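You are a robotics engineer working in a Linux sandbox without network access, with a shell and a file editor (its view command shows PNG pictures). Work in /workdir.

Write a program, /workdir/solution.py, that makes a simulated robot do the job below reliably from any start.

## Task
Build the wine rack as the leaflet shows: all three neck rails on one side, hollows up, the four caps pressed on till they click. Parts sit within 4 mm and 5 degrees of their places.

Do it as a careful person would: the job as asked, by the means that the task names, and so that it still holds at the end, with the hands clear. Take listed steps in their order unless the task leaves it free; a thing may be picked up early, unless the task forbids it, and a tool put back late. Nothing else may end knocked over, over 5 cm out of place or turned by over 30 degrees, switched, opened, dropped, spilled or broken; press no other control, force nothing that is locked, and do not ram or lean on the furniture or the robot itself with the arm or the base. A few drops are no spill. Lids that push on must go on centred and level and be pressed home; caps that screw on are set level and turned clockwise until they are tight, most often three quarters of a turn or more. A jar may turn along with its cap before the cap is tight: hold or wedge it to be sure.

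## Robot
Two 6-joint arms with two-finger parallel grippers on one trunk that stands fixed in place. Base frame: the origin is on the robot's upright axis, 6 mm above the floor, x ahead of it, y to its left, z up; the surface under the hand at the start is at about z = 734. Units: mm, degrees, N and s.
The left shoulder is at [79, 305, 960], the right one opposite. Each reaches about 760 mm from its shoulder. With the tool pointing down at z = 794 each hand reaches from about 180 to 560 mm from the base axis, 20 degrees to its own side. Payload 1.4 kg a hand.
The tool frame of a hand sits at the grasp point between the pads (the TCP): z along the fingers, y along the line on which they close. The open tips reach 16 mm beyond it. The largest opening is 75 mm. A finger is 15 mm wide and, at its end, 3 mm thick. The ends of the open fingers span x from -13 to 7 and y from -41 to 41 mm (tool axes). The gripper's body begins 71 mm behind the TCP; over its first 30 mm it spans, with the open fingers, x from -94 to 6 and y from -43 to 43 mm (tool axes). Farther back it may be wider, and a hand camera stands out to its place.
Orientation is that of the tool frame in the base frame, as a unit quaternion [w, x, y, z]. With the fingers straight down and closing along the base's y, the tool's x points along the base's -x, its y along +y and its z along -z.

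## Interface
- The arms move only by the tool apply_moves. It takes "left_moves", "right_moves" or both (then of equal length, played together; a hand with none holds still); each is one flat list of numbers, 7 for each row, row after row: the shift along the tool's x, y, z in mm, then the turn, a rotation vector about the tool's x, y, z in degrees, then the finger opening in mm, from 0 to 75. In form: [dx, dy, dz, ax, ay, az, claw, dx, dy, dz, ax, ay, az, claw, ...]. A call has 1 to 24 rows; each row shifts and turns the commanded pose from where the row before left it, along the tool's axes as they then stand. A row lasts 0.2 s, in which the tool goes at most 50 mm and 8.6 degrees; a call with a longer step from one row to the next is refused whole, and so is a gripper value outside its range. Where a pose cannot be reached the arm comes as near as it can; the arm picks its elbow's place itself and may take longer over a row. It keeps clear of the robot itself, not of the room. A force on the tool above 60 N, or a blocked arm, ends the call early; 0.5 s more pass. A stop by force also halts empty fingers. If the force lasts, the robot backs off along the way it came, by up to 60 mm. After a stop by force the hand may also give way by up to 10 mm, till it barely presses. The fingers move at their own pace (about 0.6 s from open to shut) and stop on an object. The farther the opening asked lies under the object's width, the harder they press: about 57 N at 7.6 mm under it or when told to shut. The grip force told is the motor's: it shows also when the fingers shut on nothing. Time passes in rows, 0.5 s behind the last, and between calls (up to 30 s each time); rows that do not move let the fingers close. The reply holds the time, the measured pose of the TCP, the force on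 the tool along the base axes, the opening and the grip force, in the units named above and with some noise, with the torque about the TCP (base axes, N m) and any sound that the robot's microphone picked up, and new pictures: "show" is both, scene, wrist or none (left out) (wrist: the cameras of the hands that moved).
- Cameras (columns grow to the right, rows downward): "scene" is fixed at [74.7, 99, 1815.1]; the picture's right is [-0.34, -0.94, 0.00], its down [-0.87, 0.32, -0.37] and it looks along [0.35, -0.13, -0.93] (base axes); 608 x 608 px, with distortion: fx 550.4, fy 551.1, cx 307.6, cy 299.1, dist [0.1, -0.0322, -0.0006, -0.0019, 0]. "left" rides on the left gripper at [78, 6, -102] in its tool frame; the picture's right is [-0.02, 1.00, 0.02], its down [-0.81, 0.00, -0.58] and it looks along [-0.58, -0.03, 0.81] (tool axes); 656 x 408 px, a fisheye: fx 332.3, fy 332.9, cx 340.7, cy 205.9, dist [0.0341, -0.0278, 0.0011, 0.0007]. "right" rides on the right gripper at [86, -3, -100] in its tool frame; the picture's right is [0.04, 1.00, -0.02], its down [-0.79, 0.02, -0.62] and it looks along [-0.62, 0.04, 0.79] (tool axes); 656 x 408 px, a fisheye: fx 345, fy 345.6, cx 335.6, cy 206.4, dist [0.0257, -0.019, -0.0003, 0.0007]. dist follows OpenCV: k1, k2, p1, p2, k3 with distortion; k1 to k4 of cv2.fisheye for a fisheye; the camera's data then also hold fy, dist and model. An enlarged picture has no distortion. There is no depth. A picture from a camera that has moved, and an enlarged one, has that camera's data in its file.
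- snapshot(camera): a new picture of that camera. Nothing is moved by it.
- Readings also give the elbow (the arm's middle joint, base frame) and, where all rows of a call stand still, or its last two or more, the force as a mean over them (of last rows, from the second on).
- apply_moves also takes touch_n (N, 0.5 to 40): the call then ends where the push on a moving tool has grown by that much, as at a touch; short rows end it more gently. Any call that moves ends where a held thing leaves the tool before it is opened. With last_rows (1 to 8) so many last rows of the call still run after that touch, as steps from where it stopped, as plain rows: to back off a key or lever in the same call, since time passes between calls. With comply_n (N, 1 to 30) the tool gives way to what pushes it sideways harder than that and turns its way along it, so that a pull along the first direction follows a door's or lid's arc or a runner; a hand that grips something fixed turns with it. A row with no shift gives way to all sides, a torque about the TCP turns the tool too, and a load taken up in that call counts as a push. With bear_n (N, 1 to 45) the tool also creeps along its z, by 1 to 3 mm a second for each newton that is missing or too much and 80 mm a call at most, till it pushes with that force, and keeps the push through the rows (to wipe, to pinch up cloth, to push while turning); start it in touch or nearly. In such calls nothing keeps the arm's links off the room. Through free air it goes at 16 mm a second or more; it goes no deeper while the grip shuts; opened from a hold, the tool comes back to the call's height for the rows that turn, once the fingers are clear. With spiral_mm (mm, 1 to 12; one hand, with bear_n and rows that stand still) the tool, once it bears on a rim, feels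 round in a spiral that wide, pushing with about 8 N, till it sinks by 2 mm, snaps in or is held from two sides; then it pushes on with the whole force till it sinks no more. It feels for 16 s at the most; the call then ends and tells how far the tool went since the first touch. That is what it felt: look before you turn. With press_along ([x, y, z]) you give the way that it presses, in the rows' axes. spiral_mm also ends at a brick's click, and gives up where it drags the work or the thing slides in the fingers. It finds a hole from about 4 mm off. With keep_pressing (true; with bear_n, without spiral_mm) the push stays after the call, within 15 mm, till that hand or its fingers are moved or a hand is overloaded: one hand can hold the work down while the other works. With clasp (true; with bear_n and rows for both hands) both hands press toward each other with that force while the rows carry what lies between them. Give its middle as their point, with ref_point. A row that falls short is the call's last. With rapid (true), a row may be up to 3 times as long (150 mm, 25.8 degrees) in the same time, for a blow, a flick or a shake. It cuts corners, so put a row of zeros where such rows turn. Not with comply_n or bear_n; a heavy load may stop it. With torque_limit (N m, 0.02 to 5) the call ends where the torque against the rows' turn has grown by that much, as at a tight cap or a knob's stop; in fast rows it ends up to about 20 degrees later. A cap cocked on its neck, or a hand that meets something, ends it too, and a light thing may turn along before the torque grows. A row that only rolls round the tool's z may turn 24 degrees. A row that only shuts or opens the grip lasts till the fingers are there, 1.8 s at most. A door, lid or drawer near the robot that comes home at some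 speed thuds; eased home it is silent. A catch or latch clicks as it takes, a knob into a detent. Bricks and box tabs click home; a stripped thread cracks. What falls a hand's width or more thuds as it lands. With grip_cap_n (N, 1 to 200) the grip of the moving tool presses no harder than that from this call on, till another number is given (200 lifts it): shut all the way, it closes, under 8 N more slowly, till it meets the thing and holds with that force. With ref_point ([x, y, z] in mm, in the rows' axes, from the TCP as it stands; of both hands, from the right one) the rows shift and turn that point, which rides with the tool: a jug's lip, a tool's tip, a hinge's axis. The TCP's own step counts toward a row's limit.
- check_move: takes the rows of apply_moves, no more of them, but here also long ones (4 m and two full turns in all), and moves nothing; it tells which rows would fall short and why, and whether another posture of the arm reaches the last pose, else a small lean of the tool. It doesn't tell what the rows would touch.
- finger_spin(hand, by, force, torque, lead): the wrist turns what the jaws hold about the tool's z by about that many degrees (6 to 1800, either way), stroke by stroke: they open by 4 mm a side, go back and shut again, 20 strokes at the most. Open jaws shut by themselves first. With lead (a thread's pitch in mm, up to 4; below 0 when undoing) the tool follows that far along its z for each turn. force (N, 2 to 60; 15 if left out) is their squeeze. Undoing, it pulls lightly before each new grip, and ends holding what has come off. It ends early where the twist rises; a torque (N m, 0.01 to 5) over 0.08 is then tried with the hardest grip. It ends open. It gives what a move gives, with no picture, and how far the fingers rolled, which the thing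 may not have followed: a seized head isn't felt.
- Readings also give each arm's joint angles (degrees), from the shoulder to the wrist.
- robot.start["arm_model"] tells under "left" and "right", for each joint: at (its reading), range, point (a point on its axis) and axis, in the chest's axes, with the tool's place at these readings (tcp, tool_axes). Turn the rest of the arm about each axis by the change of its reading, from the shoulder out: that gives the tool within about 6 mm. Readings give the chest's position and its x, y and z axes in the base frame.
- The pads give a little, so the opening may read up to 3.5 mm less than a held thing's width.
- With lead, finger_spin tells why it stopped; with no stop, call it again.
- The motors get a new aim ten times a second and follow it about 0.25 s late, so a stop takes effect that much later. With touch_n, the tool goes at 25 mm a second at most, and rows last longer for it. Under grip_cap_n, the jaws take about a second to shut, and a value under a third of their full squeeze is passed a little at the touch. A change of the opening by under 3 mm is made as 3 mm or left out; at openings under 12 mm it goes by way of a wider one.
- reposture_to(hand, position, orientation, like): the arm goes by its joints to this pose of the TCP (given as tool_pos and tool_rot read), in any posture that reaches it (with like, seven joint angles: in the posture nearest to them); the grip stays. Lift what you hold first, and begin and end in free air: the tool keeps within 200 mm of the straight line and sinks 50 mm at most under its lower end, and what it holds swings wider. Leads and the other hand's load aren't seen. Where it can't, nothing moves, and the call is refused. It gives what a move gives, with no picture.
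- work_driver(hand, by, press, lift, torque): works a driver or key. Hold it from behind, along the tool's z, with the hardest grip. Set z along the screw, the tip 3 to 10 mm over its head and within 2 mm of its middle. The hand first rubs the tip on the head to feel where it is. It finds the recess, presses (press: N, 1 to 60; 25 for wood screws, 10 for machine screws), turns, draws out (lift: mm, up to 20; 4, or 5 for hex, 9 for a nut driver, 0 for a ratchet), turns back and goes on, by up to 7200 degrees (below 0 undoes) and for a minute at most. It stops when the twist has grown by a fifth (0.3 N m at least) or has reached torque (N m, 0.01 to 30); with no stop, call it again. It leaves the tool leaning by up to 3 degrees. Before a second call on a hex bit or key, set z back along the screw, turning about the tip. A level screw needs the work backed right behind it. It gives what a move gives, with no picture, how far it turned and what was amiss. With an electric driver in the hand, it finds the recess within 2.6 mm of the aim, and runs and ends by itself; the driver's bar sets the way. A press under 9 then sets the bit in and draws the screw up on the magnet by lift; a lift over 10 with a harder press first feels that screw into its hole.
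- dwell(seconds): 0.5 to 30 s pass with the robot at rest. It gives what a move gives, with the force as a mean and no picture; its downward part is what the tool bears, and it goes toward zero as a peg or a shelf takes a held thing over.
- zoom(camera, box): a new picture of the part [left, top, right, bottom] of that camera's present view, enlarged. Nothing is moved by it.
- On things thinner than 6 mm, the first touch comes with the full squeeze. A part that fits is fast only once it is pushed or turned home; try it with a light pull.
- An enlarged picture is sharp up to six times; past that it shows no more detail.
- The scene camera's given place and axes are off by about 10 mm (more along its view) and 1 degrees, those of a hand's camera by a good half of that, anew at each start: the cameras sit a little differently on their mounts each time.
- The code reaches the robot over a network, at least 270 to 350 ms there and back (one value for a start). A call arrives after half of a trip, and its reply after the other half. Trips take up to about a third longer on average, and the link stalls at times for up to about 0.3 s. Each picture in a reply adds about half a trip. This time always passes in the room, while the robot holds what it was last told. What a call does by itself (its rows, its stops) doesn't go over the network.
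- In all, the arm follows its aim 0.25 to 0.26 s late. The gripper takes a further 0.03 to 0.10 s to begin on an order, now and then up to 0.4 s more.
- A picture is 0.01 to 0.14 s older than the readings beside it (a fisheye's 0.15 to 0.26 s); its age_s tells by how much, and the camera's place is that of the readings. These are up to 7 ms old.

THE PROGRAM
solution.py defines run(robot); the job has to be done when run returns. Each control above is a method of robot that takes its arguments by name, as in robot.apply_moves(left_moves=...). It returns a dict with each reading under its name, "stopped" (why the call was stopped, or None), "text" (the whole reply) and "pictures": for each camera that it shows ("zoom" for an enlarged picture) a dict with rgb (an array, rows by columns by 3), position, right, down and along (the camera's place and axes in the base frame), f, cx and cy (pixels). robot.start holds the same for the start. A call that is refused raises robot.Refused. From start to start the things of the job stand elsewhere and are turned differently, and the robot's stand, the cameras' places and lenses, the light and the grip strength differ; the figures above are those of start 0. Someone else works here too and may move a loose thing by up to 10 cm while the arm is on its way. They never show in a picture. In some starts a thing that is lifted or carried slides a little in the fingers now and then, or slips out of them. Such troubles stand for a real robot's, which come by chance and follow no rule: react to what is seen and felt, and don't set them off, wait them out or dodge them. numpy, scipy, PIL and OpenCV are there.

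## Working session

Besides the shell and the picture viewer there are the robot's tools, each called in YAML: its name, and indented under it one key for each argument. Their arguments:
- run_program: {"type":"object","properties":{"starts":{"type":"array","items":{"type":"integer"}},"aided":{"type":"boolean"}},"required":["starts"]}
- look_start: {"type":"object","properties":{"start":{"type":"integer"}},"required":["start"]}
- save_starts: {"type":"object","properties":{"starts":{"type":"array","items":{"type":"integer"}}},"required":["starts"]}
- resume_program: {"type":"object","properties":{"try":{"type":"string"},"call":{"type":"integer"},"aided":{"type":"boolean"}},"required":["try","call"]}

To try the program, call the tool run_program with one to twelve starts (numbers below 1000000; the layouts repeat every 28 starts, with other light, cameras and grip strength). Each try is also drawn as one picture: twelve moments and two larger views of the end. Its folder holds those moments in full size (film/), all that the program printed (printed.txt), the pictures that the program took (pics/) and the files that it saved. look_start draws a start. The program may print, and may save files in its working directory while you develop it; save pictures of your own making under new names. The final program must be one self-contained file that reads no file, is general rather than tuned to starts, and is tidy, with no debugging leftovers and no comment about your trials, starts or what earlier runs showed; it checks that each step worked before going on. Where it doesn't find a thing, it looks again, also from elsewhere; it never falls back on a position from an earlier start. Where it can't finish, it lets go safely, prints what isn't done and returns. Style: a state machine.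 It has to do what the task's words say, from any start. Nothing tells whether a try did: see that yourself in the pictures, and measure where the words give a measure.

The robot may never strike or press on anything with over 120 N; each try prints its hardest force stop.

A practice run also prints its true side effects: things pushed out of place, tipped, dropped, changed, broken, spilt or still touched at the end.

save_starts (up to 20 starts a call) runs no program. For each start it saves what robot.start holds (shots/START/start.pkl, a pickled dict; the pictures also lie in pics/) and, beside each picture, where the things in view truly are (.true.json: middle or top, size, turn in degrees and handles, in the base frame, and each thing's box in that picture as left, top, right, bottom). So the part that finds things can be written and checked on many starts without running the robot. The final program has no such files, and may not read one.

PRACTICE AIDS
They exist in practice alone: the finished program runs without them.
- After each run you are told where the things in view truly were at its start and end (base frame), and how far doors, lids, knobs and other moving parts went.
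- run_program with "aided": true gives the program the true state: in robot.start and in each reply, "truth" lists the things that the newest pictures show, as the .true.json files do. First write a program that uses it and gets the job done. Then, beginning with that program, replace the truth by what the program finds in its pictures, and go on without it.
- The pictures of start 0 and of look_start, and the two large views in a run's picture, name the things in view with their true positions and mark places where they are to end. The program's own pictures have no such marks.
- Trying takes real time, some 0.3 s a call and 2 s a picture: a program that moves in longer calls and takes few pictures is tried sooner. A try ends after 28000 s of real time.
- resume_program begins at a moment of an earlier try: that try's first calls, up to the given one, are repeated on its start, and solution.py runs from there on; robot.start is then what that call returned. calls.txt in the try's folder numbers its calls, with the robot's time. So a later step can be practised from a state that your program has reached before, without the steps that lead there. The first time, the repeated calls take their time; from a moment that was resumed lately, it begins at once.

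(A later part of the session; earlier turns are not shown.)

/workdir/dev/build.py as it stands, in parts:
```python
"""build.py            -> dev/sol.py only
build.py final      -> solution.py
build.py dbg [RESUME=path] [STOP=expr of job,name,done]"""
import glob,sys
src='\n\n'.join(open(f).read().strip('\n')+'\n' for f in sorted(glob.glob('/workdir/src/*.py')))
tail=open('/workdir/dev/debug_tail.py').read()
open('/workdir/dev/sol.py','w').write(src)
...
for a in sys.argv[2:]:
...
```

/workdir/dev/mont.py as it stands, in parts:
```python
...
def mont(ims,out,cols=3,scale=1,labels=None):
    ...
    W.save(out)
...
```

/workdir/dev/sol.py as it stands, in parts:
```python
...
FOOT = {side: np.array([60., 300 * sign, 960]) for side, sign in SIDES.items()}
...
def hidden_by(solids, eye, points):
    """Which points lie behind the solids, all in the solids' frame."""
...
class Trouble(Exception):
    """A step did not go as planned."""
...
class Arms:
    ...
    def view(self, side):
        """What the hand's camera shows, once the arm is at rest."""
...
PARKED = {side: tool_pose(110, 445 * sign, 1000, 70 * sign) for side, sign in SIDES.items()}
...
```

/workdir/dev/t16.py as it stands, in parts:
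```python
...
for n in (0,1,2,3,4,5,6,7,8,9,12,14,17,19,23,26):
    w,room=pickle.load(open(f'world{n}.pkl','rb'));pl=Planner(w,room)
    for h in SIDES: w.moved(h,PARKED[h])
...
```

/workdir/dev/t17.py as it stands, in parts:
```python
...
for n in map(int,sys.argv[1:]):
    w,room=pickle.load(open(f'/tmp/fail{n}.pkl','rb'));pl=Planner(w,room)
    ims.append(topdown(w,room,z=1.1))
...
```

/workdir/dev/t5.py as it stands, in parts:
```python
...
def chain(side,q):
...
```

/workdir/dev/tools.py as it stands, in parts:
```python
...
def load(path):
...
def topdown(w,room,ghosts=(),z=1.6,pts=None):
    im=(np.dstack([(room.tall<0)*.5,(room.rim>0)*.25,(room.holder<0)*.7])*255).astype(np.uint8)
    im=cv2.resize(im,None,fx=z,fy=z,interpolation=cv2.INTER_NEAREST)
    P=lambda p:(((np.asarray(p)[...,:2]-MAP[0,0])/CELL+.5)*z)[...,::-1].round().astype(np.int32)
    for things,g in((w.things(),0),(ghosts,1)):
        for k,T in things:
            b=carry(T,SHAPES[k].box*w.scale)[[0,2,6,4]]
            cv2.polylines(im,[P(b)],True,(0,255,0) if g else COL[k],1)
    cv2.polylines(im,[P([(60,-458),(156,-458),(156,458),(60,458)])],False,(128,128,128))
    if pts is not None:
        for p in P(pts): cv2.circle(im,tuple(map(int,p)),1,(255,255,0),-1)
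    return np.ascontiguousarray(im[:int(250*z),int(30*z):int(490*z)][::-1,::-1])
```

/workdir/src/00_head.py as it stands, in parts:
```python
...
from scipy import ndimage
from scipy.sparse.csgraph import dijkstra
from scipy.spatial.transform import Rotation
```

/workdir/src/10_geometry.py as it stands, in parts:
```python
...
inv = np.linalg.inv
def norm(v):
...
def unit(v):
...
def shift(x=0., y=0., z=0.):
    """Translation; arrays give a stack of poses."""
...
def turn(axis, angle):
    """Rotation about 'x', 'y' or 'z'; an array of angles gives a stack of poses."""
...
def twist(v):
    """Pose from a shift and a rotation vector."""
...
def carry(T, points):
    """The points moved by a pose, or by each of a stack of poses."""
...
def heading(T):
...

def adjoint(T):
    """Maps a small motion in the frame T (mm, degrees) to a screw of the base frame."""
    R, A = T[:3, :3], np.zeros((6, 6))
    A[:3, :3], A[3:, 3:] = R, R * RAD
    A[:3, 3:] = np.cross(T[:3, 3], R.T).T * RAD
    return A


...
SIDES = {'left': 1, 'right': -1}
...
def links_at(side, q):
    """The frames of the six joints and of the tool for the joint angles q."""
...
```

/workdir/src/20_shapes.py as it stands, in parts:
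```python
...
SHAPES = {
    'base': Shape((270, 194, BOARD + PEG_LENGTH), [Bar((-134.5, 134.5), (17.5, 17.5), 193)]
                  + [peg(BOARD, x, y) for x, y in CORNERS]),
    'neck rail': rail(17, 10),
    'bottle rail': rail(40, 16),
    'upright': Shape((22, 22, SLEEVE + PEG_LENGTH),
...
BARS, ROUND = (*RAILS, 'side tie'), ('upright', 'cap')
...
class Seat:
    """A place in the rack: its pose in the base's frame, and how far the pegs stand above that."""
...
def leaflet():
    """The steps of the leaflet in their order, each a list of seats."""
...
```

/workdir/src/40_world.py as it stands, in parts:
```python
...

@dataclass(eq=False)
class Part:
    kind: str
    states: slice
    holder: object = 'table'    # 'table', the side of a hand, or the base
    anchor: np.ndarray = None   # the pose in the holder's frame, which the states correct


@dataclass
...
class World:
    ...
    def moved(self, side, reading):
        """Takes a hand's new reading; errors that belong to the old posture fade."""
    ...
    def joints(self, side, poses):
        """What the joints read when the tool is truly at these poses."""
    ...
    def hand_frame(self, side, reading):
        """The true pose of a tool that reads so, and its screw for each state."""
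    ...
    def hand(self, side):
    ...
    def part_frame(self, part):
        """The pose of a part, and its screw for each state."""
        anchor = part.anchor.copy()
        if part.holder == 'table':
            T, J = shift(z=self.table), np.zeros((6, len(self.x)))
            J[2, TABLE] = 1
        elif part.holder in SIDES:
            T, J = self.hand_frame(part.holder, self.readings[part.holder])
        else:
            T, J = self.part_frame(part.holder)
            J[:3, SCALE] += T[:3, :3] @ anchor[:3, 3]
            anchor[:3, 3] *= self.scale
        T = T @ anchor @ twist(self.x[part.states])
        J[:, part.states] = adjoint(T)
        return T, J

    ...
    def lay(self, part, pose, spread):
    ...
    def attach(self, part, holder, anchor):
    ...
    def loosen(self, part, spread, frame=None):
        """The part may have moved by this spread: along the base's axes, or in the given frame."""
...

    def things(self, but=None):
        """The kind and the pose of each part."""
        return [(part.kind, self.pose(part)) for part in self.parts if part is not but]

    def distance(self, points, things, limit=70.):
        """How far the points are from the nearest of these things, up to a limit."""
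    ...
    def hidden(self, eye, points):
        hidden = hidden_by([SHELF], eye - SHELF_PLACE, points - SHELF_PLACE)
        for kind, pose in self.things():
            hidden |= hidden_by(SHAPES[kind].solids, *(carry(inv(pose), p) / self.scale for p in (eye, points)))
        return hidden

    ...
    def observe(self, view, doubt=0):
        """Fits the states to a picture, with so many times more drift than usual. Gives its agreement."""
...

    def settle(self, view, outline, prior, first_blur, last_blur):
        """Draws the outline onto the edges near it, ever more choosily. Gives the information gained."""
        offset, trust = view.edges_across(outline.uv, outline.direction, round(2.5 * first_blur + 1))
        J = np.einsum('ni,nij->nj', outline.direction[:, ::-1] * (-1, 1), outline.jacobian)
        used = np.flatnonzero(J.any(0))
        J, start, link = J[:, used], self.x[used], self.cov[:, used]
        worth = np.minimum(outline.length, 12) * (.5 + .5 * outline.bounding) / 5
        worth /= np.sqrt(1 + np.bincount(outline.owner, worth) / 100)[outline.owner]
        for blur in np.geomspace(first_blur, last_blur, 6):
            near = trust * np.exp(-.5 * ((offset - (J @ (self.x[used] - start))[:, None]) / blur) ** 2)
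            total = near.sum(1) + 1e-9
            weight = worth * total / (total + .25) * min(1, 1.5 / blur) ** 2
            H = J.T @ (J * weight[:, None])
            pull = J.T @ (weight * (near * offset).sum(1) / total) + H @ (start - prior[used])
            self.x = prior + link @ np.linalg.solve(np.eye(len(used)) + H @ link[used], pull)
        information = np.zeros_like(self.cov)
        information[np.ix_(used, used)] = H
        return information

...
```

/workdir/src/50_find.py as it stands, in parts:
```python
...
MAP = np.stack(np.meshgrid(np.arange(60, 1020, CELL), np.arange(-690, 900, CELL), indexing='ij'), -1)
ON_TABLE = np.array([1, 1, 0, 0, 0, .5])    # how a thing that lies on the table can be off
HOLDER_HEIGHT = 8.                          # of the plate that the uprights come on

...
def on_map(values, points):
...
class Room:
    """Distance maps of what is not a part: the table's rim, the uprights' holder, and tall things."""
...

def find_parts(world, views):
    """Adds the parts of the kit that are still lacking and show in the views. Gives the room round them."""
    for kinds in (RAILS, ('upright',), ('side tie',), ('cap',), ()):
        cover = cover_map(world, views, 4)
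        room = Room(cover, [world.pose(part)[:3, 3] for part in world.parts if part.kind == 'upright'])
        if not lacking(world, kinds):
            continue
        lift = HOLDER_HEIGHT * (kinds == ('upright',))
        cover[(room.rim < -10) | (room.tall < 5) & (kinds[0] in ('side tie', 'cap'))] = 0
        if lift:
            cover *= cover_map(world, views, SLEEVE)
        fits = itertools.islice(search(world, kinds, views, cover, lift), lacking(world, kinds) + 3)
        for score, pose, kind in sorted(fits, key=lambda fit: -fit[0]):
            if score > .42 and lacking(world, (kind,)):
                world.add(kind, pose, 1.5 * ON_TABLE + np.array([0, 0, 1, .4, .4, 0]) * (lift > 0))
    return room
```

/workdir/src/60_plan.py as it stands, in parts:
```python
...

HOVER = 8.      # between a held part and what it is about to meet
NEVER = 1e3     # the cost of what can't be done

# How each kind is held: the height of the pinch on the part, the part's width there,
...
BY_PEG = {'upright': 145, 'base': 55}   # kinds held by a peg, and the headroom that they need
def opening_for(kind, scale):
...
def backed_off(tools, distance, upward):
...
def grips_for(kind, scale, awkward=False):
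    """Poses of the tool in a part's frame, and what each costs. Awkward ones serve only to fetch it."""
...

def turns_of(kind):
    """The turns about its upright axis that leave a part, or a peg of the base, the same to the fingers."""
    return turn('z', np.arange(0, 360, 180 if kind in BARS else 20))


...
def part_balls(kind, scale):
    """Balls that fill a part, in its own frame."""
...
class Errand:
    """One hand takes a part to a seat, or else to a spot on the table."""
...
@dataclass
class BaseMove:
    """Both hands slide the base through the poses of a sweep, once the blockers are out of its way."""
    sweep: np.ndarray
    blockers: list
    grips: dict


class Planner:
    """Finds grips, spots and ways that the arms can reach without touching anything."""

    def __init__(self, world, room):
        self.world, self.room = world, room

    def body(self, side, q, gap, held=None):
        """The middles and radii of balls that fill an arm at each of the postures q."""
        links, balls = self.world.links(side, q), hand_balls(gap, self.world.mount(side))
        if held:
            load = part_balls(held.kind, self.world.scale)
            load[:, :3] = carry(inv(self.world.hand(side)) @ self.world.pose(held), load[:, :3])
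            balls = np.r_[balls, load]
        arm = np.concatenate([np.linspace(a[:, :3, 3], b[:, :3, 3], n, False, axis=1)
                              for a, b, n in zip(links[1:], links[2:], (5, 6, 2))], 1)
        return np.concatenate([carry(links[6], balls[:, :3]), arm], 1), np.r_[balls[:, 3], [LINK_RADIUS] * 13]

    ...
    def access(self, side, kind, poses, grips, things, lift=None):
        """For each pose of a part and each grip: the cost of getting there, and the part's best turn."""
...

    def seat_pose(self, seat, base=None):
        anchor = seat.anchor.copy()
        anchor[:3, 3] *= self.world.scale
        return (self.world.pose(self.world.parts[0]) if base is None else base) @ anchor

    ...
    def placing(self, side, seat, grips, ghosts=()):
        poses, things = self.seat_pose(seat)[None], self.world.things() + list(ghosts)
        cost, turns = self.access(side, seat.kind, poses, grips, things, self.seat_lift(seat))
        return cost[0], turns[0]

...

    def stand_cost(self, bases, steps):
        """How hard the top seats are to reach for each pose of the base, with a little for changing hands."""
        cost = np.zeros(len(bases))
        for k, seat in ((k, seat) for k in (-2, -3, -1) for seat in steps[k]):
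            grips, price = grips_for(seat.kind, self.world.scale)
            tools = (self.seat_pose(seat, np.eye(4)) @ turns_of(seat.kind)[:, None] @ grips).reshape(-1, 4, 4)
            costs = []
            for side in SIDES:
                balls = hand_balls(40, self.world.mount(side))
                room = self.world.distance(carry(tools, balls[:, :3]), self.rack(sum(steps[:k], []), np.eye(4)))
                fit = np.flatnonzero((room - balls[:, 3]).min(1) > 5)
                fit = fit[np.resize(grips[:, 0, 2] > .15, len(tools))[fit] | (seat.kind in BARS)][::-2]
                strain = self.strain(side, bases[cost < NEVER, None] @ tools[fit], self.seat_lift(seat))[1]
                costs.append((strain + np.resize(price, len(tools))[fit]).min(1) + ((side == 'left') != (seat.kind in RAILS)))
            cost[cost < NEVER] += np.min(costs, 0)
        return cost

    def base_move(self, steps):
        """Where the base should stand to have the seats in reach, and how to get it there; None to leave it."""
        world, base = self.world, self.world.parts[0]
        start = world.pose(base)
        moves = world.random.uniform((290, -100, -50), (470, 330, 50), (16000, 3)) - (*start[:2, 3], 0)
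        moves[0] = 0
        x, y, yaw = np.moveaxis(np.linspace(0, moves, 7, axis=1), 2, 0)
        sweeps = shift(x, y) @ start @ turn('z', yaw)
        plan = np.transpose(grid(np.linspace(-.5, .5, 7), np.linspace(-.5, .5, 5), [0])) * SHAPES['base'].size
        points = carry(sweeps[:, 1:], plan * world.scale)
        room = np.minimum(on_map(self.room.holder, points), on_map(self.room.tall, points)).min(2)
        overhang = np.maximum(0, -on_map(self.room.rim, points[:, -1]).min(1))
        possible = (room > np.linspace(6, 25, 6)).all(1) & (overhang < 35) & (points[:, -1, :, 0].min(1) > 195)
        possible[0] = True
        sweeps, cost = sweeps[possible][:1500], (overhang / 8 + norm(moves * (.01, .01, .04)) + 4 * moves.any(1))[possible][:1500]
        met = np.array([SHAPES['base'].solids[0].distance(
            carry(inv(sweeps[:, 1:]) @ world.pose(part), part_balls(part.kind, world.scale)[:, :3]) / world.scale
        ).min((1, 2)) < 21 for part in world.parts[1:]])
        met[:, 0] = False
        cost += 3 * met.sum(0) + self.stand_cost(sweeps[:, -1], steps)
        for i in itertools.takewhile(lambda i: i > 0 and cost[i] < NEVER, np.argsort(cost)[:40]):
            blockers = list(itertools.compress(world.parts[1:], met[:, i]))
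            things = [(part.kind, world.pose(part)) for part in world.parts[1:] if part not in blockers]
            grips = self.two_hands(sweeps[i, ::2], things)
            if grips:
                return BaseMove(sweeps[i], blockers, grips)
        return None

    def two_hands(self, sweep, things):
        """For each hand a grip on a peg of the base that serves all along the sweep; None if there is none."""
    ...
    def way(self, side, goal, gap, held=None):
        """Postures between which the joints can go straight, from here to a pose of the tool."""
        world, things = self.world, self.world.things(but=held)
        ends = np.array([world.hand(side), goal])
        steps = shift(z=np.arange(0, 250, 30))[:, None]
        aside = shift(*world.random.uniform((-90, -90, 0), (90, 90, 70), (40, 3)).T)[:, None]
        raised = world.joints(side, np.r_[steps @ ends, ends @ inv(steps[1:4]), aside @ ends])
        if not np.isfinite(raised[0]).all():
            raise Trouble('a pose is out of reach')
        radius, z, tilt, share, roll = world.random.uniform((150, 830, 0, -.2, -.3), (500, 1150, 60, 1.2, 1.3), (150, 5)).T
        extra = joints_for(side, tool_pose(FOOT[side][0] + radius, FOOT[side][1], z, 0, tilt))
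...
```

```bash
cd /workdir/runs && grep -v '^$' 011_start1/printed.txt | tail -52 | cut -c1-200
```

```text
  487 l17 gap20.9 F[-6.2 1.1 -2.8] goal[-2.6 -325.2 -45.7 -2.4 -4.8 -13.6] 
  488 l17 gap20.9 F[0.9 0.3 0.5] goal[-39.6 -170.3 120.6 10.5 13.6 20.1] 
  489 l16 gap20.9 F[-1.9 3.4 -3.8] goal[2.8 -2.1 65.1 -0.2 -0.5 -0.2] 
  490 l2 gap20.9 F[-1.8 3.0 -3.1] goal[2.8 -2.1 65.2 -0.2 -0.5 -0.2] 
    see base(0,0.00)[-0.2 0.1 -0.3 -0.0 0.0 0.0] neck rail(632,0.86)[-0.7 -0.0 -0.2 -0.1 0.1 0.2] low: s0.9747
INSERT #490 done 12 t1072 
  491 l3 gap20.9 F[-0.5 1.7 -1.8] goal[1.3 -0.2 63.6 -0.2 -0.0 -0.2] 
  492 l3 gap20.9 F[0.0 -0.2 0.1] goal[0.2 -0.3 60.8 0.1 -0.1 0.1] 
  493 l3 gap20.9 F[1.6 -2.1 1.1] goal[0.1 -0.6 59.2 0.0 -0.2 0.2] 
  494 l2 gap20.9 F[1.4 -2.0 0.3] goal[0.1 -0.6 59.2 0.0 -0.2 0.2] 
    see base(0,0.00)[-0.0 0.4 -0.1 -0.0 0.0 0.1] neck rail(636,0.89)[-0.0 -0.0 0.0 -0.0 0.0 0.0] low: s0.9747
  495 l3 gap20.9 F[2.7 -3.5 1.2] goal[-0.7 0.9 57.3 0.1 0.2 0.1] 
  496 l3 gap20.9 F[-1.2 2.3 -3.4] goal[-0.1 -0.2 59.4 -0.0 0.2 -0.3] 
  497 l3 gap20.9 F[-0.0 0.2 -2.3] goal[-0.2 0.4 57.5 -0.2 -0.1 0.0] 
  498 l3 gap20.9 F[0.8 -0.2 -2.5] goal[0.3 0.4 57.7 -0.1 -0.1 -0.1] 
  499 l3 gap20.9 F[2.9 -4.9 1.9] goal[0.7 -0.6 59.3 0.3 -0.1 0.0] 
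  500 l6 gap20.9 F[2.3 -3.7 1.2] goal[-0.6 -0.0 50.1 0.3 -0.1 0.0] 
  501 l6 gap20.9 F[2.1 -3.3 1.4] goal[-0.1 0.9 39.3 0.3 -0.1 -0.1] 
  502 l6 gap20.9 F[1.2 -1.7 0.6] goal[-0.9 0.7 30.1 0.4 0.1 0.0] 
  503 l6 gap20.9 F[2.4 -4.1 0.8] goal[-0.1 0.2 19.2 0.3 -0.1 0.0] 
  504 l6 gap20.9 F[1.0 -2.2 -0.4] goal[-0.2 0.0 8.5 0.3 -0.1 0.0] 
  505 l6 gap20.9 F[0.3 -0.4 1.3] goal[-1.1 -0.3 0.1 0.2 0.2 -0.0] 
  506 l2 gap20.9 F[-0.1 0.5 0.8] goal[-1.1 -0.3 0.1 0.2 0.2 -0.0] 
    see base(126,1.00)[0.2 0.3 -0.3 -0.1 0.0 -0.2] neck rail(408,0.85)[0.0 -0.0 0.0 -0.1 0.0 0.0] low: s0.9747
RELEASE #506 done 12 t1131 
  507 l3 gap20.9 F[2.5 -4.6 4.0] goal[-0.6 -1.4 0.4 0.2 0.6 0.4] 
  508 l4 gap38.0 F[-0.5 0.5 -0.4] goal[-0.6 -0.8 0.5 0.2 0.6 0.4] 
  509 l5 gap38.0 F[-3.0 4.3 -2.6] 
  510 l2 gap38.0 F[-1.8 2.7 -1.2] 
    see base(127,1.00)[0.0 0.1 0.1 0.0 -0.0 0.2] neck rail(708,0.76)[-0.2 0.0 0.0 0.0 0.1 0.2] low: s0.9747
CHOOSE #510 done 13 t1145 
REACH #510 done 13 t1146 left bottle rail cost 7 tilt 0 lean 8 at [4.2 0.4 22.5] from [552.4 379.8 748.0] to spot [358.0 412.2 748.0]
  511 l4 gap38.0 F[-1.8 2.8 -1.7] grip[-404.4 -224.5 -276.4 -6.8 -24.5 -54.1] 
  512 l22 gap38.0 F[-3.3 1.2 -1.1] grip[-267.7 -82.5 -212.3 -10.4 -10.0 -33.1] 
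  513 l22 gap38.0 F[0.3 0.1 0.5] grip[4.0 -0.6 -50.7 0.1 0.0 -0.1] 
  514 l2 gap38.0 F[0.8 -0.1 0.7] grip[4.0 -0.6 -50.6 0.1 0.0 -0.1] 
    see base(118,0.92)[-0.3 -0.6 0.2 -0.0 0.0 -0.1] bottle rail(672,0.99)[-0.7 -0.5 -0.0 0.0 0.0 -0.1] low: s0.9747
GRASP #514 done 13 t1154 
  515 l3 gap38.0 F[-5.7 -0.3 0.6] grip[0.4 0.9 -49.3 -0.1 0.1 -0.0] 
  516 l4 gap38.0 F[-0.3 0.2 1.7] grip[-0.3 -0.1 -30.8 -0.0 0.1 -0.0] 
  517 l5 gap38.0 F[-4.1 -0.3 1.6] grip[-0.2 -0.6 -4.8 -0.0 0.0 0.0] 
  518 l4 gap28.9 F[-3.2 -0.3 1.0] grip[-0.5 -0.5 -4.8 -0.0 0.0 0.0] 
  519 l3 gap28.9 F[-5.0 -0.5 1.3] grip[0.4 -0.6 0.4 0.1 0.1 -0.0] 
  520 l4 gap20.9 F[0.2 -0.1 0.4] grip[0.0 0.3 0.7 0.1 0.1 -0.0] 
  521 l4 gap20.9 F[1.5 0.1 -3.2] goal[-174.9 88.0 9.0 0.4 -0.4 -103.7] 
  522 l2 gap20.9 F[0.9 0.1 -2.7] goal[-174.9 88.1 9.0 0.4 -0.4 -103.7] 
    see base(113,0.82)[0.1 0.2 -0.4 0.0 0.0 0.0] bottle rail(429,1.00)[0.1 -2.7 1.6 -8.6 -0.2 -0.1] low: s0.9747
CARRY #522 done 13 t1163 
  523 l15 gap0.0 F[0.1 -0.8 -0.9] goal[-174.3 84.5 38.1 -5.8 7.3 -103.5] stopped in row 4 (left hand): the held thing left the tool; the commanded pose is now the measured one stopped in row 4 (left h
TROUBLE stopped in row 4 (left hand): the held thing left the tool; the commanded pose is now the measured one ['carry', 'travel', 'follow', 'send']
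Trouble stopped in row 4 (left hand): the held thing left the tool; the commanded pose is now the measured one
END t1164 cpu11
```

```bash
cd /workdir && python - <<'EOF'
p='src/60_plan.py';s=open(p).read()
s=s.replace('''def turns_of(kind):''','''def squared(kind, grip):
    """The grip as it becomes when the closing pads have pushed the part square between them."""
    across = unit(grip[:3, 1] * (kind not in BARS, 1, 0))
    grip = grip.copy()
    grip[:3, :3] = Rotation.align_vectors(across, grip[:3, 1])[0].as_matrix() @ grip[:3, :3]
    return shift(*-(grip[:3, 3] @ across) * across) @ grip


def turns_of(kind):''')
s=s.replace('''    def __init__(self, world, room):
        self.world, self.room = world, room
''','''    def __init__(self, world, room, steps):
        self.world, self.room, self.steps = world, room, steps
        self.seats, self.slide = sum(steps, []), None
''')
s=s.replace("class BaseMove:","class Slide:")
a=s.index("    def seat_pose");b=s.index("    def stand_cost")
s=s[:a]+'''    def seat_pose(self, seat):
        """Where a seat is, or will be once the base has been slid."""
        base = self.slide.sweep[-1] if self.slide else self.world.pose(self.world.parts[0])
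        return base @ scaled(seat.anchor, self.world.scale)

    def seat_lift(self, seat):
        return seat.depth * self.world.scale + HOVER

    def rack(self, seats):
        """The things that will fill these seats."""
        return [(seat.kind, self.seat_pose(seat)) for seat in seats]

    def placing(self, side, seat, grips, ghosts=()):
        poses, things = self.seat_pose(seat)[None], self.world.resting() + list(ghosts)
        cost, turns = self.access(side, seat.kind, poses, grips, things, self.seat_lift(seat))
        return cost[0], turns[0]

    def picking(self, side, part, grips):
        """The cost of each grip on a part, stirred up by chance once the part has given trouble."""
        cost, turns = self.access(side, part.kind, self.world.pose(part)[None], grips, self.world.resting(but=part))
        return cost[0] + self.world.random.uniform(0, 3 * part.troubles, len(grips)), turns[0]

    def direct(self, parts, seat):
        """For each part, the best errand that takes it straight to the seat."""
        grips, price = grips_for(seat.kind, self.world.scale)
        errands = []
        for side in SIDES:
            place, ends = self.placing(side, seat, grips)
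            fit = np.flatnonzero(place < NEVER)
            for part in parts if len(fit) else ():
                pick, starts = self.picking(side, part, grips[fit])
                cost = pick + (place + price)[fit]
                i = cost.argmin()
                errands.append(Errand(cost[i], side, part, starts[i] @ grips[fit[i]], ends[fit[i]] @ inv(starts[i]), seat))
        return [errand for errand in errands if errand.cost < NEVER]

    def spots(self, part):
        """Free poses on the table for a part, and the cost of taking it on from each to a seat."""
        kind, world = part.kind, self.world
        things = world.resting(but=part) + self.rack(seat for seat in self.seats if not seat.part)
        things += [('base', pose) for pose in (self.slide.sweep if self.slide else ())]
        x, y, yaw = world.random.uniform((200, -480, 0), (580, 620, 180), (8000, 3)).T
        poses = shift(x, y, world.table) @ turn('z', yaw)
        points = carry(poses, part_balls(kind, world.scale)[:, :3])
        room = np.min([world.distance(points, things), on_map(self.room.rim, points) + 5]
                      + [on_map(values, points) - 10 for values in (self.room.holder, self.room.tall)], 0).min(1)
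        some = np.flatnonzero(room > 26)[:60 if kind in ROUND else 200]
        onward = np.full(len(some), NEVER)
        grips, price = grips_for(kind, world.scale)
        seat = self.next_seat(kind)
        for side in SIDES:
            place = price + self.placing(side, seat, grips)[0]
            fit = np.argsort(place)[:4]
            onward = np.minimum(onward, (self.access(side, kind, poses[some], grips[fit], things)[0] + place[fit]).min(1))
        return poses[some], onward + np.maximum(0, 50 - room[some]) / 10

    def detour(self, part):
        """The best errand to a spot from which the part can go on to a seat; None if there is none."""
        kind, world, errands = part.kind, self.world, []
        spots, onward = self.spots(part)
        best = np.argsort(onward)[:40]
        for side in SIDES if len(best) else ():
            if part.holder == 'table':
                grips, price = grips_for(kind, world.scale, awkward=True)
                pick, starts = self.picking(side, part, grips)
                holds = [(pick[i] + price[i], starts[i] @ grips[i]) for i in np.argsort(pick + price)[:6]]
            else:
                holds = [(0, world.grip(part))] * (part.holder == side)
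            for cost, grip in holds:
                held = grip if part.holder == side else squared(kind, grip)
                put, ends = self.access(side, kind, spots[best], held[None], world.resting(but=part))
                i = (put[:, 0] + onward[best]).argmin()
                errands.append(Errand(cost + put[i, 0] + onward[best[i]], side, part, grip,
                                      shift(z=-world.table) @ spots[best[i]] @ ends[i, 0]))
        return min((errand for errand in errands if errand.cost < NEVER), key=lambda e: e.cost, default=None)

    def next_seat(self, kind=None):
        """Of the first step with an empty seat (of this kind), the seat that the others would hem in most."""
        step = next(filter(None, ([seat for seat in step if not seat.part and kind in (None, seat.kind)]
                                  for step in self.steps)))
        return max(step, key=lambda seat: min(
            self.placing(side, seat, grips_for(seat.kind, self.world.scale)[0], self.rack(set(step) - {seat}))[0].min()
            for side in SIDES))

    def cut_off(self, part):
        """Whether the finished rack would keep both hands from a part."""
        grips, pose = grips_for(part.kind, self.world.scale)[0], self.world.pose(part)[None]
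        things = self.rack(self.seats) + self.world.resting()[:1]
        return min(self.access(side, part.kind, pose, grips, things)[0].min() for side in SIDES) > 6

    def next_errand(self):
        """What to do next toward the first step of the leaflet that isn't done; None if nothing can be."""
        world = self.world
        middle = world.pose(world.parts[0])[:2, 3]
        loose = sorted((part for part in world.parts[1:] if part.holder == 'table'),
                       key=lambda part: norm(world.pose(part)[:2, 3] - middle))
        for part in loose:
            if part.kind in ('side tie', 'cap') and self.cut_off(part) and (errand := self.detour(part)):
                return errand
        seat = self.next_seat()
        loose = [part for part in loose if part.kind == seat.kind]
        errands = self.direct(loose, seat) or filter(None, map(self.detour, loose))
        return min(errands, key=lambda errand: errand.cost + loose.index(errand.part), default=None)

'''+s[b:]
s=s.replace("def stand_cost(self, bases, steps):","def stand_cost(self, bases):").replace("""        cost = np.zeros(len(bases))
        for k, seat""","""        cost, steps, scale = np.zeros(len(bases)), self.steps, self.world.scale
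        for k, seat""").replace("(self.seat_pose(seat, np.eye(4)) @ turns_of","(scaled(seat.anchor, scale) @ turns_of")
s=s.replace("""            costs = []
            for side in SIDES:
                balls""","""            costs, below = [], [(lower.kind, scaled(lower.anchor, scale)) for lower in sum(steps[:k], [])]
            for side in SIDES:
                balls""").replace("self.rack(sum(steps[:k], []), np.eye(4)))","below)")
s=s.replace('''    def base_move(self, steps):
        """Where the base should stand to have the seats in reach, and how to get it there; None to leave it."""''','''    def plan_slide(self):
        """Settles where the base should stand to have all seats in reach, and how to get it there."""''').replace("self.stand_cost(sweeps[:, -1], steps)","self.stand_cost(sweeps[:, -1])")
s=s.replace('''            grips = self.two_hands(sweeps[i, ::2], things)
            if grips:
                return BaseMove(sweeps[i], blockers, grips)
        return None
''','''            self.slide = Slide(sweeps[i], blockers, self.two_hands(sweeps[i, ::2], things))
            if self.slide.grips and all(map(self.detour, blockers)):
                return
        self.slide = None
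''')
s=s.replace("HOVER = 8.      #","HOVER = 11.     #").replace("self.world.things(but=held)","self.world.resting()")
s=s.replace("carry(inv(self.world.hand(side)) @ self.world.pose(held), load[:, :3])","carry(inv(self.world.grip(held)), load[:, :3])")
open(p,'w').write(s)

p='src/10_geometry.py';s=open(p).read()
s=s.replace('''def adjoint(T):''','''def scaled(T, scale):
    return shift(*(scale - 1) * T[:3, 3]) @ T


def adjoint(T):''')
open(p,'w').write(s)

p='src/40_world.py';s=open(p).read()
s=s.replace("""which the states correct
""","""which the states correct
    troubles: int = 0
""")
s=s.replace("        anchor = part.anchor.copy()\n","        anchor = part.anchor\n").replace("            anchor[:3, 3] *= self.scale\n","            anchor = scaled(anchor, self.scale)\n")
s=s.replace('''    def things(self, but=None):
        """The kind and the pose of each part."""
        return [(part.kind, self.pose(part)) for part in self.parts if part is not but]
''','''    def grip(self, part):
        """The pose of the tool that holds a part, in the part's frame."""
        return inv(part.anchor @ twist(self.x[part.states]))

    def resting(self, but=None):
        """The kind and the pose of each part that is not in a hand."""
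        return [(part.kind, self.pose(part)) for part in self.parts if part is not but and part.holder not in SIDES]
''')
s=s.replace('''        for kind, pose in self.things():
            hidden |= hidden_by(SHAPES[kind].solids, *(carry(inv(pose), p) / self.scale for p in (eye, points)))
''','''        for part in self.parts:
            into = inv(self.pose(part))
            hidden |= hidden_by(SHAPES[part.kind].solids, carry(into, eye) / self.scale, carry(into, points) / self.scale)
''')
s=s.replace('''    def settle(self''','''    def track(self, view, part):
        """Observes a view, letting a part have shifted ever farther till it fits. Gives the agreement."""
        self.moved(view.side, view.reading)
        prior, fits = (self.x, self.cov), []
        spread, frame = (IN_FINGERS, self.hand(part.holder)) if part.holder in SIDES else (ON_TABLE, None)
        for doubt, times in enumerate((1, 4, 12)):
            self.x, self.cov = (values.copy() for values in prior)
            self.loosen(part, times * spread, frame)
            agreement = self.observe(view, 2 * doubt)
            fits.append((agreement[part][1] - .06 * doubt, self.x, self.cov, agreement))
            if agreement[part][1] > .8 or agreement[part][0] < 30:
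                break
        _, self.x, self.cov, agreement = max(fits, key=lambda fit: fit[0])
        return agreement

    def settle(self''')
s=s.replace("""

@dataclass(eq=False)
class Part:""","""ON_TABLE = np.array([1, 1, 0, 0, 0, .5])    # how a thing can shift on the table
IN_FINGERS = np.array([1, .1, 1, .1, 1.5, .1])      # and how between the pads


@dataclass(eq=False)
class Part:""")
open(p,'w').write(s)

p='src/50_find.py';s=open(p).read()
s=s.replace("ON_TABLE = np.array([1, 1, 0, 0, 0, .5])    # how a thing that lies on the table can be off\n","").replace("world.things()","world.resting()")
s=s.replace("def find_parts(world, views):","def find_parts(world, views, known_room=None):").replace("room = Room(cover, [","room = known_room or Room(cover, [")
open(p,'w').write(s)

p='dev/tools.py';s=open(p).read();open(p,'w').write(s.replace("w.things()","[(p.kind,w.pose(p)) for p in w.parts]"))
EOF
cat > dev/t14.py <<'EOF'
from tools import *
def tiltof(g): return round(np.degrees(np.arcsin(np.clip(-g[2,0],-1,1)))),round(np.degrees(np.arcsin(g[2,1]))),round(g[0,3])
for n in map(int,sys.argv[1:]):
  try:
    w,room=pickle.load(open(f'world{n}.pkl','rb'));pl=Planner(w,room,leaflet());t=time.time();log=[]
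    for h in SIDES: w.moved(h,PARKED[h])
    def sethand(h,T): w.readings[h]=links_at(h,w.joints(h,T))[6]
    def do(e):
        k=e.part.kind;T=w.pose(e.part)@e.grip;o=opening_for(k,w.scale);lift=pl.seat_lift(e.seat) if e.seat else 12
        log.append(f"{'' if e.seat else '~'}{k[0]}{e.side[0].upper()}{e.cost:.0f}:{str(tiltof(e.grip)[0])+'*'*int(abs(e.grip[0,3])>20) if e.seat else tiltof(e.grip)}")
        g=squared(k,e.grip)
        a=pl.way(e.side,backed_off(T,50,k in BY_PEG),o);sethand(e.side,shift(z=40 if k=='upright' else 12)@T);w.attach(e.part,e.side,inv(g))
        goal=(pl.seat_pose(e.seat) if e.seat else shift(z=w.table))@e.goal
        b=pl.way(e.side,shift(z=lift)@goal@g,o-15,e.part);sethand(e.side,goal@g)
        if e.seat: w.attach(e.part,w.parts[0],e.seat.anchor@e.goal);e.seat.part=e.part
        else: w.lay(e.part,goal,0)
        pl.way(e.side,w.hand_frame(e.side,PARKED[e.side])[0],o);w.readings[e.side]=PARKED[e.side]
    pl.plan_slide();m=pl.slide;B=w.pose(w.parts[0]);log.append(f'{time.time()-t:.0f}s')
    if m:
        log.append(f'move {B[:2,3].round()} {heading(B)%180:.0f} -> {m.sweep[-1][:2,3].round()} {heading(m.sweep[-1])%180:.0f}');B=m.sweep[-1]
        for p in m.blockers: do(pl.detour(p))
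        w.lay(w.parts[0],B,0);pl.slide=None
    log.append('|')
    while not all(s.part for s in pl.seats):
        do(pl.next_errand())
        if len(log)>45: raise Trouble('loop')
    print(n,round(time.time()-t),' '.join(log),flush=True)
  except Exception as ex:
    import traceback
    pickle.dump(pl,open(f'/tmp/fail{n}.pkl','wb'))
    print(n,' '.join(log),'EXC',repr(ex),[f.lineno for f in traceback.extract_tb(ex.__traceback__)],flush=True)
EOF
python dev/build.py && cd dev && (timeout 570 python t14.py 0 1 2 3 4 5 6 7 > /tmp/a.txt 2>&1 & timeout 570 python t14.py 8 9 12 14 17 19 23 26 > /tmp/b.txt 2>&1; wait; cat /tmp/a.txt /tmp/b.txt | sed -E 's/ [a-z][LR][0-3]:[0-9]*\*?//g')
```

```text
0 26 5s move [446. -85.] 172 -> [396. -77.] 156 | bL5:20 ~bL8:(10, 8, 5) sR5:30 sR7:15* cL6:40
1 31 8s move [612. -10.] 11 -> [361.  26.] 146 ~cL0:(10, 0, -2) ~cR0:(10, 0, -2) | ~bL12:(0, -8, 89)
2 4s move [445.  78.] 176 -> [361.  87.] 142 | ~cL3:(35, 0, 3) ~cL11:(50, 0, -8) EXC AttributeError("'NoneType' object has no attribute 'part'") [25, 9]
3 30 6s move [405.  87.] 84 -> [360.  57.] 117 | ~cR12:(44, 12, -8) nL4:25
4 45 4s move [403. 187.] 177 -> [349. 166.] 9 | ~sR5:(5, 0, -3) ~cL2:(30, 0, -5) ~cL4:(40, 0, -7) ~bL7:(44, -8, -5)
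5 43 6s move [407.  87.] 82 -> [331.  74.] 103 ~cR1:(5, 0, -1) | ~sL8:(30, -8, 6) ~cR13:(42, -20, -8) nL5:40 cR4:40 ~cR1:(10, 0, -2)
6 23 4s move [475.   1.] 170 -> [408.  -4.] 138 | ~cR21:(44, -24, -9) ~nL10:(0, -16, -4)
7 35 6s move [516.  -7.] 83 -> [437.  -8.] 106 ~bL3:(5, 0, 4) ~cL0:(10, 0, -2) | nL4:20 nL4:25* ~bL10:(10, 16, 5) ~nL10:(5, -8, -4) nL5:40* ~bL23:(11, -40, -5) sR4:35*
8 40 5s move [472.  31.] 72 -> [409.  22.] 112 ~sR5:(5, 0, -3) | ~cR3:(40, 0, -7) ~cR4:(45, 0, -7) nL4:10 ~nL22:(18, -24, -104) ~bL6:(25, -8, -5) ~cR1:(5, 0, 0)
9 32 3s move [433.  86.] 158 -> [350.  73.] 168 | ~bL11:(-5, 16, 4) ~sR5:(30, 0, -6) sR4:40* ~cR4:(5, 0, -3) cL4:30 cR4:40
12 27 5s move [431.  69.] 173 -> [373.  75.] 125 | ~cL2:(40, 0, -7) ~cR9:(44, 12, -8)
14 53 5s move [389. 312.] 87 -> [354. 225.] 118 | ~cL0:(10, 0, -4) ~cL0:(15, 0, -4) ~cL1:(35, 0, -7) bL7:-20* cL7:-30
17 45 8s move [399. 217.] 87 -> [343. 170.] 110 ~cL1:(5, 0, -3) | ~cL1:(15, 0, 3) nL4:25
19 2s | ~cL1:(15, 0, -4) ~cL2:(40, 0, -7) ~nL21:(-25, -8, -95) EXC Trouble('there is no clear way for the arm') [25, 14, 1327]
23 6s move [547.  58.] 90 -> [368.  44.] 100 ~nL4:(0, 0, 4) ~cR1:(10, 0, -3) | nL5:20 nL11:40* EXC AttributeError("'NoneType' object has no attribute 'part'") [25, 9]
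26 4s move [423. 150.] 109 -> [338. 133.] 102 | ~cL14:(42, -20, -8) ~nL15:(-30, 0, 100) nL5:-20 EXC AttributeError("'NoneType' object has no attribute 'part'") [25, 9]
```

```bash
cd /workdir/dev && cat > t17.py <<'EOF'
from tools import *
def tiltof(g): return round(np.degrees(np.arcsin(np.clip(g[0,2],-1,1)))),round(np.degrees(np.arcsin(g[2,1]))),round(g[0,3])
def why(pl):
    w=pl.world;seat=pl.next_seat();g,price=grips_for(seat.kind,w.scale)
    print('seat',seat.kind,pl.seat_pose(seat)[:3,3],[[(round(c[i]),tiltof(g[i])) for c in [pl.placing(h,seat,g)[0]+price] for i in np.argsort(c)[:4] if c[i]<NEVER] for h in SIDES])
    for p in w.parts[1:]:
      if p.holder=='table' and p.kind==seat.kind:
        T=w.pose(p);g,price=grips_for(p.kind,w.scale,True);sp,on=pl.spots(p);print(' spots',len(sp),(on<NEVER).sum())
        for h in SIDES:
            c=pl.picking(h,p,g)[0]+price; c0=pl.access(h,p.kind,T[None],g,[])[0][0]+price
            print('  ',p.kind,T[:2,3].round(),h,round(norm((T[:3,3]-FOOT[h])[:2])),[(round(x.min()),tiltof(g[x.argmin()]),int((x<NEVER).sum())) for x in (c,c0)])
if __name__=='__main__':
  ims=[]
  for n in map(int,sys.argv[1:]):
    pl=pickle.load(open(f'/tmp/fail{n}.pkl','rb'));print(n);why(pl)
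    ims.append(topdown(pl.world,pl.room,z=1.1))
  mont(ims,'/workdir/v/a.png',2,1,sys.argv[1:])
EOF
python t17.py 2 19 23 26
```

```text
2
seat bottle rail [408.82 149.81 971.53] [[(0, (20, 0, -5)), (1, (25, 0, -5)), (2, (15, 0, -5)), (2, (20, 0, -49))], []]
 spots 200 144
   bottle rail [608. 327.] left 549 [(1000, (10, 0, -5), 0), (4, (10, -8, -5), 418)]
   bottle rail [608. 327.] right 832 [(1000, (10, 0, -5), 0), (1000, (10, 0, -5), 0)]
19
seat neck rail [418.74 243.32 977.81] [[(6, (-30, 0, -48)), (6, (-35, 0, -48)), (7, (-25, 0, -49))], []]
23
seat side tie [ 347.69  163.59 1021.15] [[(1, (30, 0, -6)), (1, (35, 0, -7)), (1, (40, 0, -8)), (2, (25, 0, -6))], []]
 spots 200 165
   side tie [ 353. -271.] left 642 [(1000, (10, 0, -3), 0), (2, (45, 0, -8), 39)]
   side tie [ 353. -271.] right 294 [(0, (5, 0, -3), 264), (0, (5, 0, -3), 264)]
 spots 200 177
   side tie [ 413. -276.] left 676 [(1000, (10, 0, -3), 0), (4, (35, 0, -74), 21)]
   side tie [ 413. -276.] right 354 [(3, (-10, 0, 0), 234), (1, (5, 0, -3), 268)]
26
seat side tie [ 312.5   250.31 1011.69] [[(0, (20, 0, -5)), (0, (25, 0, -6)), (1, (30, 0, -6)), (1, (15, 0, -4))], []]
 spots 200 142
   side tie [ 362. -147.] left 539 [(1000, (10, 0, -3), 0), (0, (15, 0, -4), 103)]
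   side tie [ 362. -147.] right 338 [(0, (5, 0, -3), 272), (0, (5, 0, -3), 278)]
```

```bash
cd /workdir && python - <<'EOF'
p='src/60_plan.py';s=open(p).read()
a=s.index("    def rack(self");b=s.index("    def stand_cost")
s=s[:a]+'''    def rack(self, seats):
        """The things that will fill these seats."""
        return [(seat.kind, self.seat_pose(seat)) for seat in seats]

    def open_seats(self):
        """The empty seats of the first step that isn't done."""
        return next(filter(None, ([seat for seat in step if not seat.part] for step in self.steps)), [])

    def surroundings(self, seat):
        """What will stand about when the step of this seat begins."""
        if seat in self.open_seats() and not self.slide:
            return self.world.resting()
        earlier = itertools.takewhile(lambda step: seat not in step, self.steps)
        return self.rack([Seat('base', np.eye(4), 0), *itertools.chain(*earlier)])

    def placing(self, side, seat, grips, ghosts=()):
        poses, things = self.seat_pose(seat)[None], self.surroundings(seat) + list(ghosts)
        cost, turns = self.access(side, seat.kind, poses, grips, things, self.seat_lift(seat))
        return cost[0], turns[0]

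    def picking(self, side, part, grips, things):
        """The cost of each grip on a part, stirred up by chance once the part has given trouble."""
        cost, turns = self.access(side, part.kind, self.world.pose(part)[None], grips, things)
        return cost[0] + self.world.random.uniform(0, 3 * part.troubles, len(grips)), turns[0]

    def direct(self, parts, seats):
        """For each of these like seats of one step, and each part: the best errand straight from one to the other."""
        grips, price = grips_for(seats[0].kind, self.world.scale)
        things, errands = self.surroundings(seats[0]) + self.rack(seats), {}
        for side in SIDES:
            places = {seat: self.placing(side, seat, grips) for seat in seats}
            for part in parts:
                pick, starts = self.picking(side, part, grips, things)
                for seat, (place, ends) in places.items():
                    cost = pick + place + price
                    i = cost.argmin()
                    errands.setdefault((seat, part), []).append(
                        Errand(cost[i], side, part, starts[i] @ grips[i], ends[i] @ inv(starts[i]), seat))
        return [[min(errands[seat, part]) for part in parts] for seat in seats]

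    def spots(self, part):
        """Poses on the table that are free for a part, with a cost for being cramped."""
        world = self.world
        things = world.resting(but=part) + self.rack(seat for seat in self.seats if not seat.part)
        things += [('base', pose) for pose in (self.slide.sweep if self.slide else ())]
        x, y, yaw = world.random.uniform((200, -480, 0), (600, 620, 180), (8000, 3)).T
        poses = shift(x, y, world.table) @ turn('z', yaw)
        points = carry(poses, part_balls(part.kind, world.scale)[:, :3])
        room = np.min([world.distance(points, things), on_map(self.room.rim, points) + 5]
                      + [on_map(values, points) - 10 for values in (self.room.holder, self.room.tall)], 0).min(1)
        some = np.flatnonzero(room > 26)[:120 if part.kind in ROUND else 500]
        return poses[some], np.maximum(0, 50 - room[some]) / 10

    def detour(self, part, seat):
        """The best errand to a spot that brings a part nearer to going into its seat; None if there is none."""
        kind, world, errands = part.kind, self.world, []
        things, (spots, cramped) = world.resting(but=part), self.spots(part)
        grips, price = grips_for(kind, world.scale)
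        later, now = {}, {}
        for side in SIDES:
            place = price + self.placing(side, seat, grips)[0]
            fit = np.argsort(place)[:3]
            later[side], now[side] = ((self.access(side, kind, spots, grips[fit], about)[0] + place[fit]).min(1) + cramped
                                      for about in (things + self.surroundings(seat), things))
        for side, other in itertools.permutations(SIDES) if len(spots) else ():
            onward = np.min([*later.values(), now[other] + DETOUR], 0)
            if part.holder == 'table':
                grips, price = grips_for(kind, world.scale, awkward=True)
                pick, starts = self.picking(side, part, grips, things)
                holds = [(pick[i] + price[i], starts[i] @ grips[i]) for i in np.argsort(pick + price)[:6] if pick[i] < NEVER]
            else:
                holds = [(0, world.grip(part))] * (part.holder == side)
            for cost, grip in holds:
                put, ends = self.access(side, kind, spots, (grip if part.holder == side else squared(kind, grip))[None], things)
                i = (put[:, 0] + onward).argmin()
                errands.append(Errand(cost + put[i, 0] + onward[i], side, part, grip, ends[i, 0], seat, spots[i]))
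        return min((errand for errand in errands if errand.cost < NEVER), default=None)

    def share_out(self):
        """Allots the loose parts to the empty seats, those near the rack to the early ones. Gives the direct errands."""
        world, errands = self.world, []
        for kind in SHAPES:
            parts = [part for part in world.parts[1:] if part.holder == 'table' and part.kind == kind]
            steps = filter(None, ([seat for seat in step if seat.kind == kind and not seat.part] for step in self.steps))
            table = [row for seats in steps for row in self.direct(parts, seats)]
            if parts and table:
                cost = [[min(errand.cost, DETOUR) + norm((world.pose(errand.part) - self.seat_pose(errand.seat))[:2, 3])
                         / (100 + errand.seat.anchor[2, 3]) for errand in row] for row in table]
                errands += [table[i][j] for i, j in zip(*linear_sum_assignment(cost))]
        return errands

    def next_errand(self):
        """What to do next; None if nothing can be done. Detours come first, as the growing rack blocks them."""
        errands, seats = self.share_out(), self.open_seats()
        for errand in errands:
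            if errand.cost > DETOUR and (detour := self.detour(errand.part, errand.seat)) and detour < errand:
                return detour

        def hemmed_in(errand):
            grips, others = grips_for(errand.seat.kind, self.world.scale)[0], self.rack(set(seats) - {errand.seat})
            return self.placing(errand.side, errand.seat, grips, others)[0].min()

        return max((errand for errand in errands if errand.seat in seats and errand.cost < NEVER), key=hemmed_in, default=None)

'''+s[b:]
a=s.index("@dataclass\nclass Errand");b=s.index("@dataclass\nclass Slide")
s=s[:a]+'''@dataclass
class Errand:
    """One hand takes a part to its seat, or to a spot on the table on the way there."""
    cost: float
    side: str
    part: Part
    grip: np.ndarray    # the tool in the part's frame
    turn: np.ndarray    # the part in the frame of the seat or the spot
    seat: Seat
    spot: np.ndarray = None

    def __lt__(self, other):
        return self.cost < other.cost


'''+s[b:]
s=s.replace("NEVER = 1e3     # the cost of what can't be done\n","DETOUR = 16.    # the cost of putting a part down and taking it anew\nNEVER = 1e3     # the cost of what can't be done\n")
s=s.replace("all(map(self.detour, blockers))","all(map(self.clear_away, blockers))")
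s=s.replace('''    def share_out(self):''','''    def clear_away(self, part):
        return self.detour(part, next(seat for seat in self.seats if seat.kind == part.kind and not seat.part))

    def share_out(self):''')
open(p,'w').write(s)
p='src/00_head.py';s=open(p).read();open(p,'w').write(s.replace("from scipy.sparse","from scipy.optimize import linear_sum_assignment\nfrom scipy.sparse"))
p='dev/t14.py';s=open(p).read()
s=s.replace("if e.seat else shift(z=w.table))@e.goal","if e.spot is None else e.spot)@e.turn").replace("if e.seat","if e.spot is None").replace("e.goal","e.turn").replace("pl.detour(p)","pl.clear_away(p)")
open(p,'w').write(s)
p='dev/t17.py';s=open(p).read()
s=s.replace("pl.next_seat()","pl.open_seats()[0]")
open(p,'w').write(s)
EOF
python dev/build.py && cd dev && (timeout 570 python t14.py 19 23 26 0 1 3 4 5 > /tmp/a.txt 2>&1 & timeout 570 python t14.py 2 6 7 8 9 12 14 17 > /tmp/b.txt 2>&1; wait; cat /tmp/a.txt /tmp/b.txt | sed -E 's/ [a-z][LR][0-4]:[0-9]*\*?/./g')
```

```text
19 69 3s | ~nL21:(-5, -16, 4) ~sR1:(5, 0, -3) ~cL4:(45, 0, -4) ~cL2:(15, 0, -4)............ nL8:-25* bL5:25*......
23 43 8s move [547.  58.] 90 -> [368.  44.] 100 ~nL4:(0, 0, 4) ~cR1:(10, 0, -3) | ~sR25:(-10, 0, 0) ~sL9:(10, 0, -3) ~cL1:(10, 0, -1)...... nL5:20..... nL11:40*. sL6:40.....
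26 58 4s move [423. 150.] 109 -> [338. 133.] 102 | ~nL18:(-30, 0, 100) ~cL14:(42, -20, -8) ~cR3:(5, 0, -3)............ nL7:-20.......
0 37 5s move [446. -85.] 172 -> [396. -77.] 156 | ~bL8:(10, 8, 5)............ bL6:35*. sR6:30 sR7:15*. cL6:40..
1 47 12s move [612. -10.] 11 -> [361.  26.] 146 ~cR1:(10, 0, -3) ~cR1:(10, 0, -2) | ~bL14:(0, -8, 89)....................
3 42 6s move [405.  87.] 84 -> [360.  57.] 117 | ~cR11:(44, 12, -8)....................
4 65 4s move [403. 187.] 177 -> [349. 166.] 9 | ~bL11:(44, -8, -5) ~sR8:(0, 0, -2) ~cL4:(30, 0, -5) ~cL6:(40, 0, -7)................ cL5:35...
5 49 8s move [407.  87.] 82 -> [331.  74.] 103 ~cR1:(5, 0, -1) | ~sL8:(20, -8, 5) ~cR20:(42, -20, -8)............ nL6:35*..... cL5:40.
2 40 4s move [445.  78.] 176 -> [361.  87.] 142 | ~bL16:(30, -8, -99) ~cL5:(35, 0, 3) ~cL13:(50, 0, -8).............. sR5:35.....
6 31 4s move [475.   1.] 170 -> [408.  -4.] 138 | ~nL11:(10, 16, 5) ~cR22:(44, -24, -9)....................
7 49 8s move [516.  -7.] 83 -> [437.  -8.] 106 ~bL2:(5, 0, 4) ~cR1:(10, 0, -3) | ~nL14:(10, -8, -5) ~bL25:(13, -32, -101) ~bL20:(5, -16, -4)...... nL7:25*..... nL7:40*. sR5:35*.....
8 49 5s move [472.  31.] 72 -> [409.  22.] 112 ~sR1:(5, 0, -3) | ~nL24:(18, -24, -104) ~bL12:(35, -8, -5) ~cR5:(40, 0, -7) ~cR4:(45, 0, -7).............. sL5:40*.....
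9 36 3s move [433.  86.] 158 -> [350.  73.] 168 | ~bL12:(19, -16, -5) ~sR4:(5, 0, 3) ~cL4:(35, 0, -6).............. sR5:40*.....
12 35 5s move [431.  69.] 173 -> [373.  75.] 125 | ~cR11:(44, 12, -8) ~cL2:(40, 0, -7)....................
14 83 6s move [389. 312.] 87 -> [354. 225.] 118 | ~cL1:(15, 0, -4) ~cL2:(35, 0, -7) ~cL1:(10, 0, -4)..-15.............. cL5:-30...
17 50 9s move [399. 217.] 87 -> [343. 170.] 110 ~cL1:(5, 0, -3) | ~cL2:(15, 0, 3).-5...................
```

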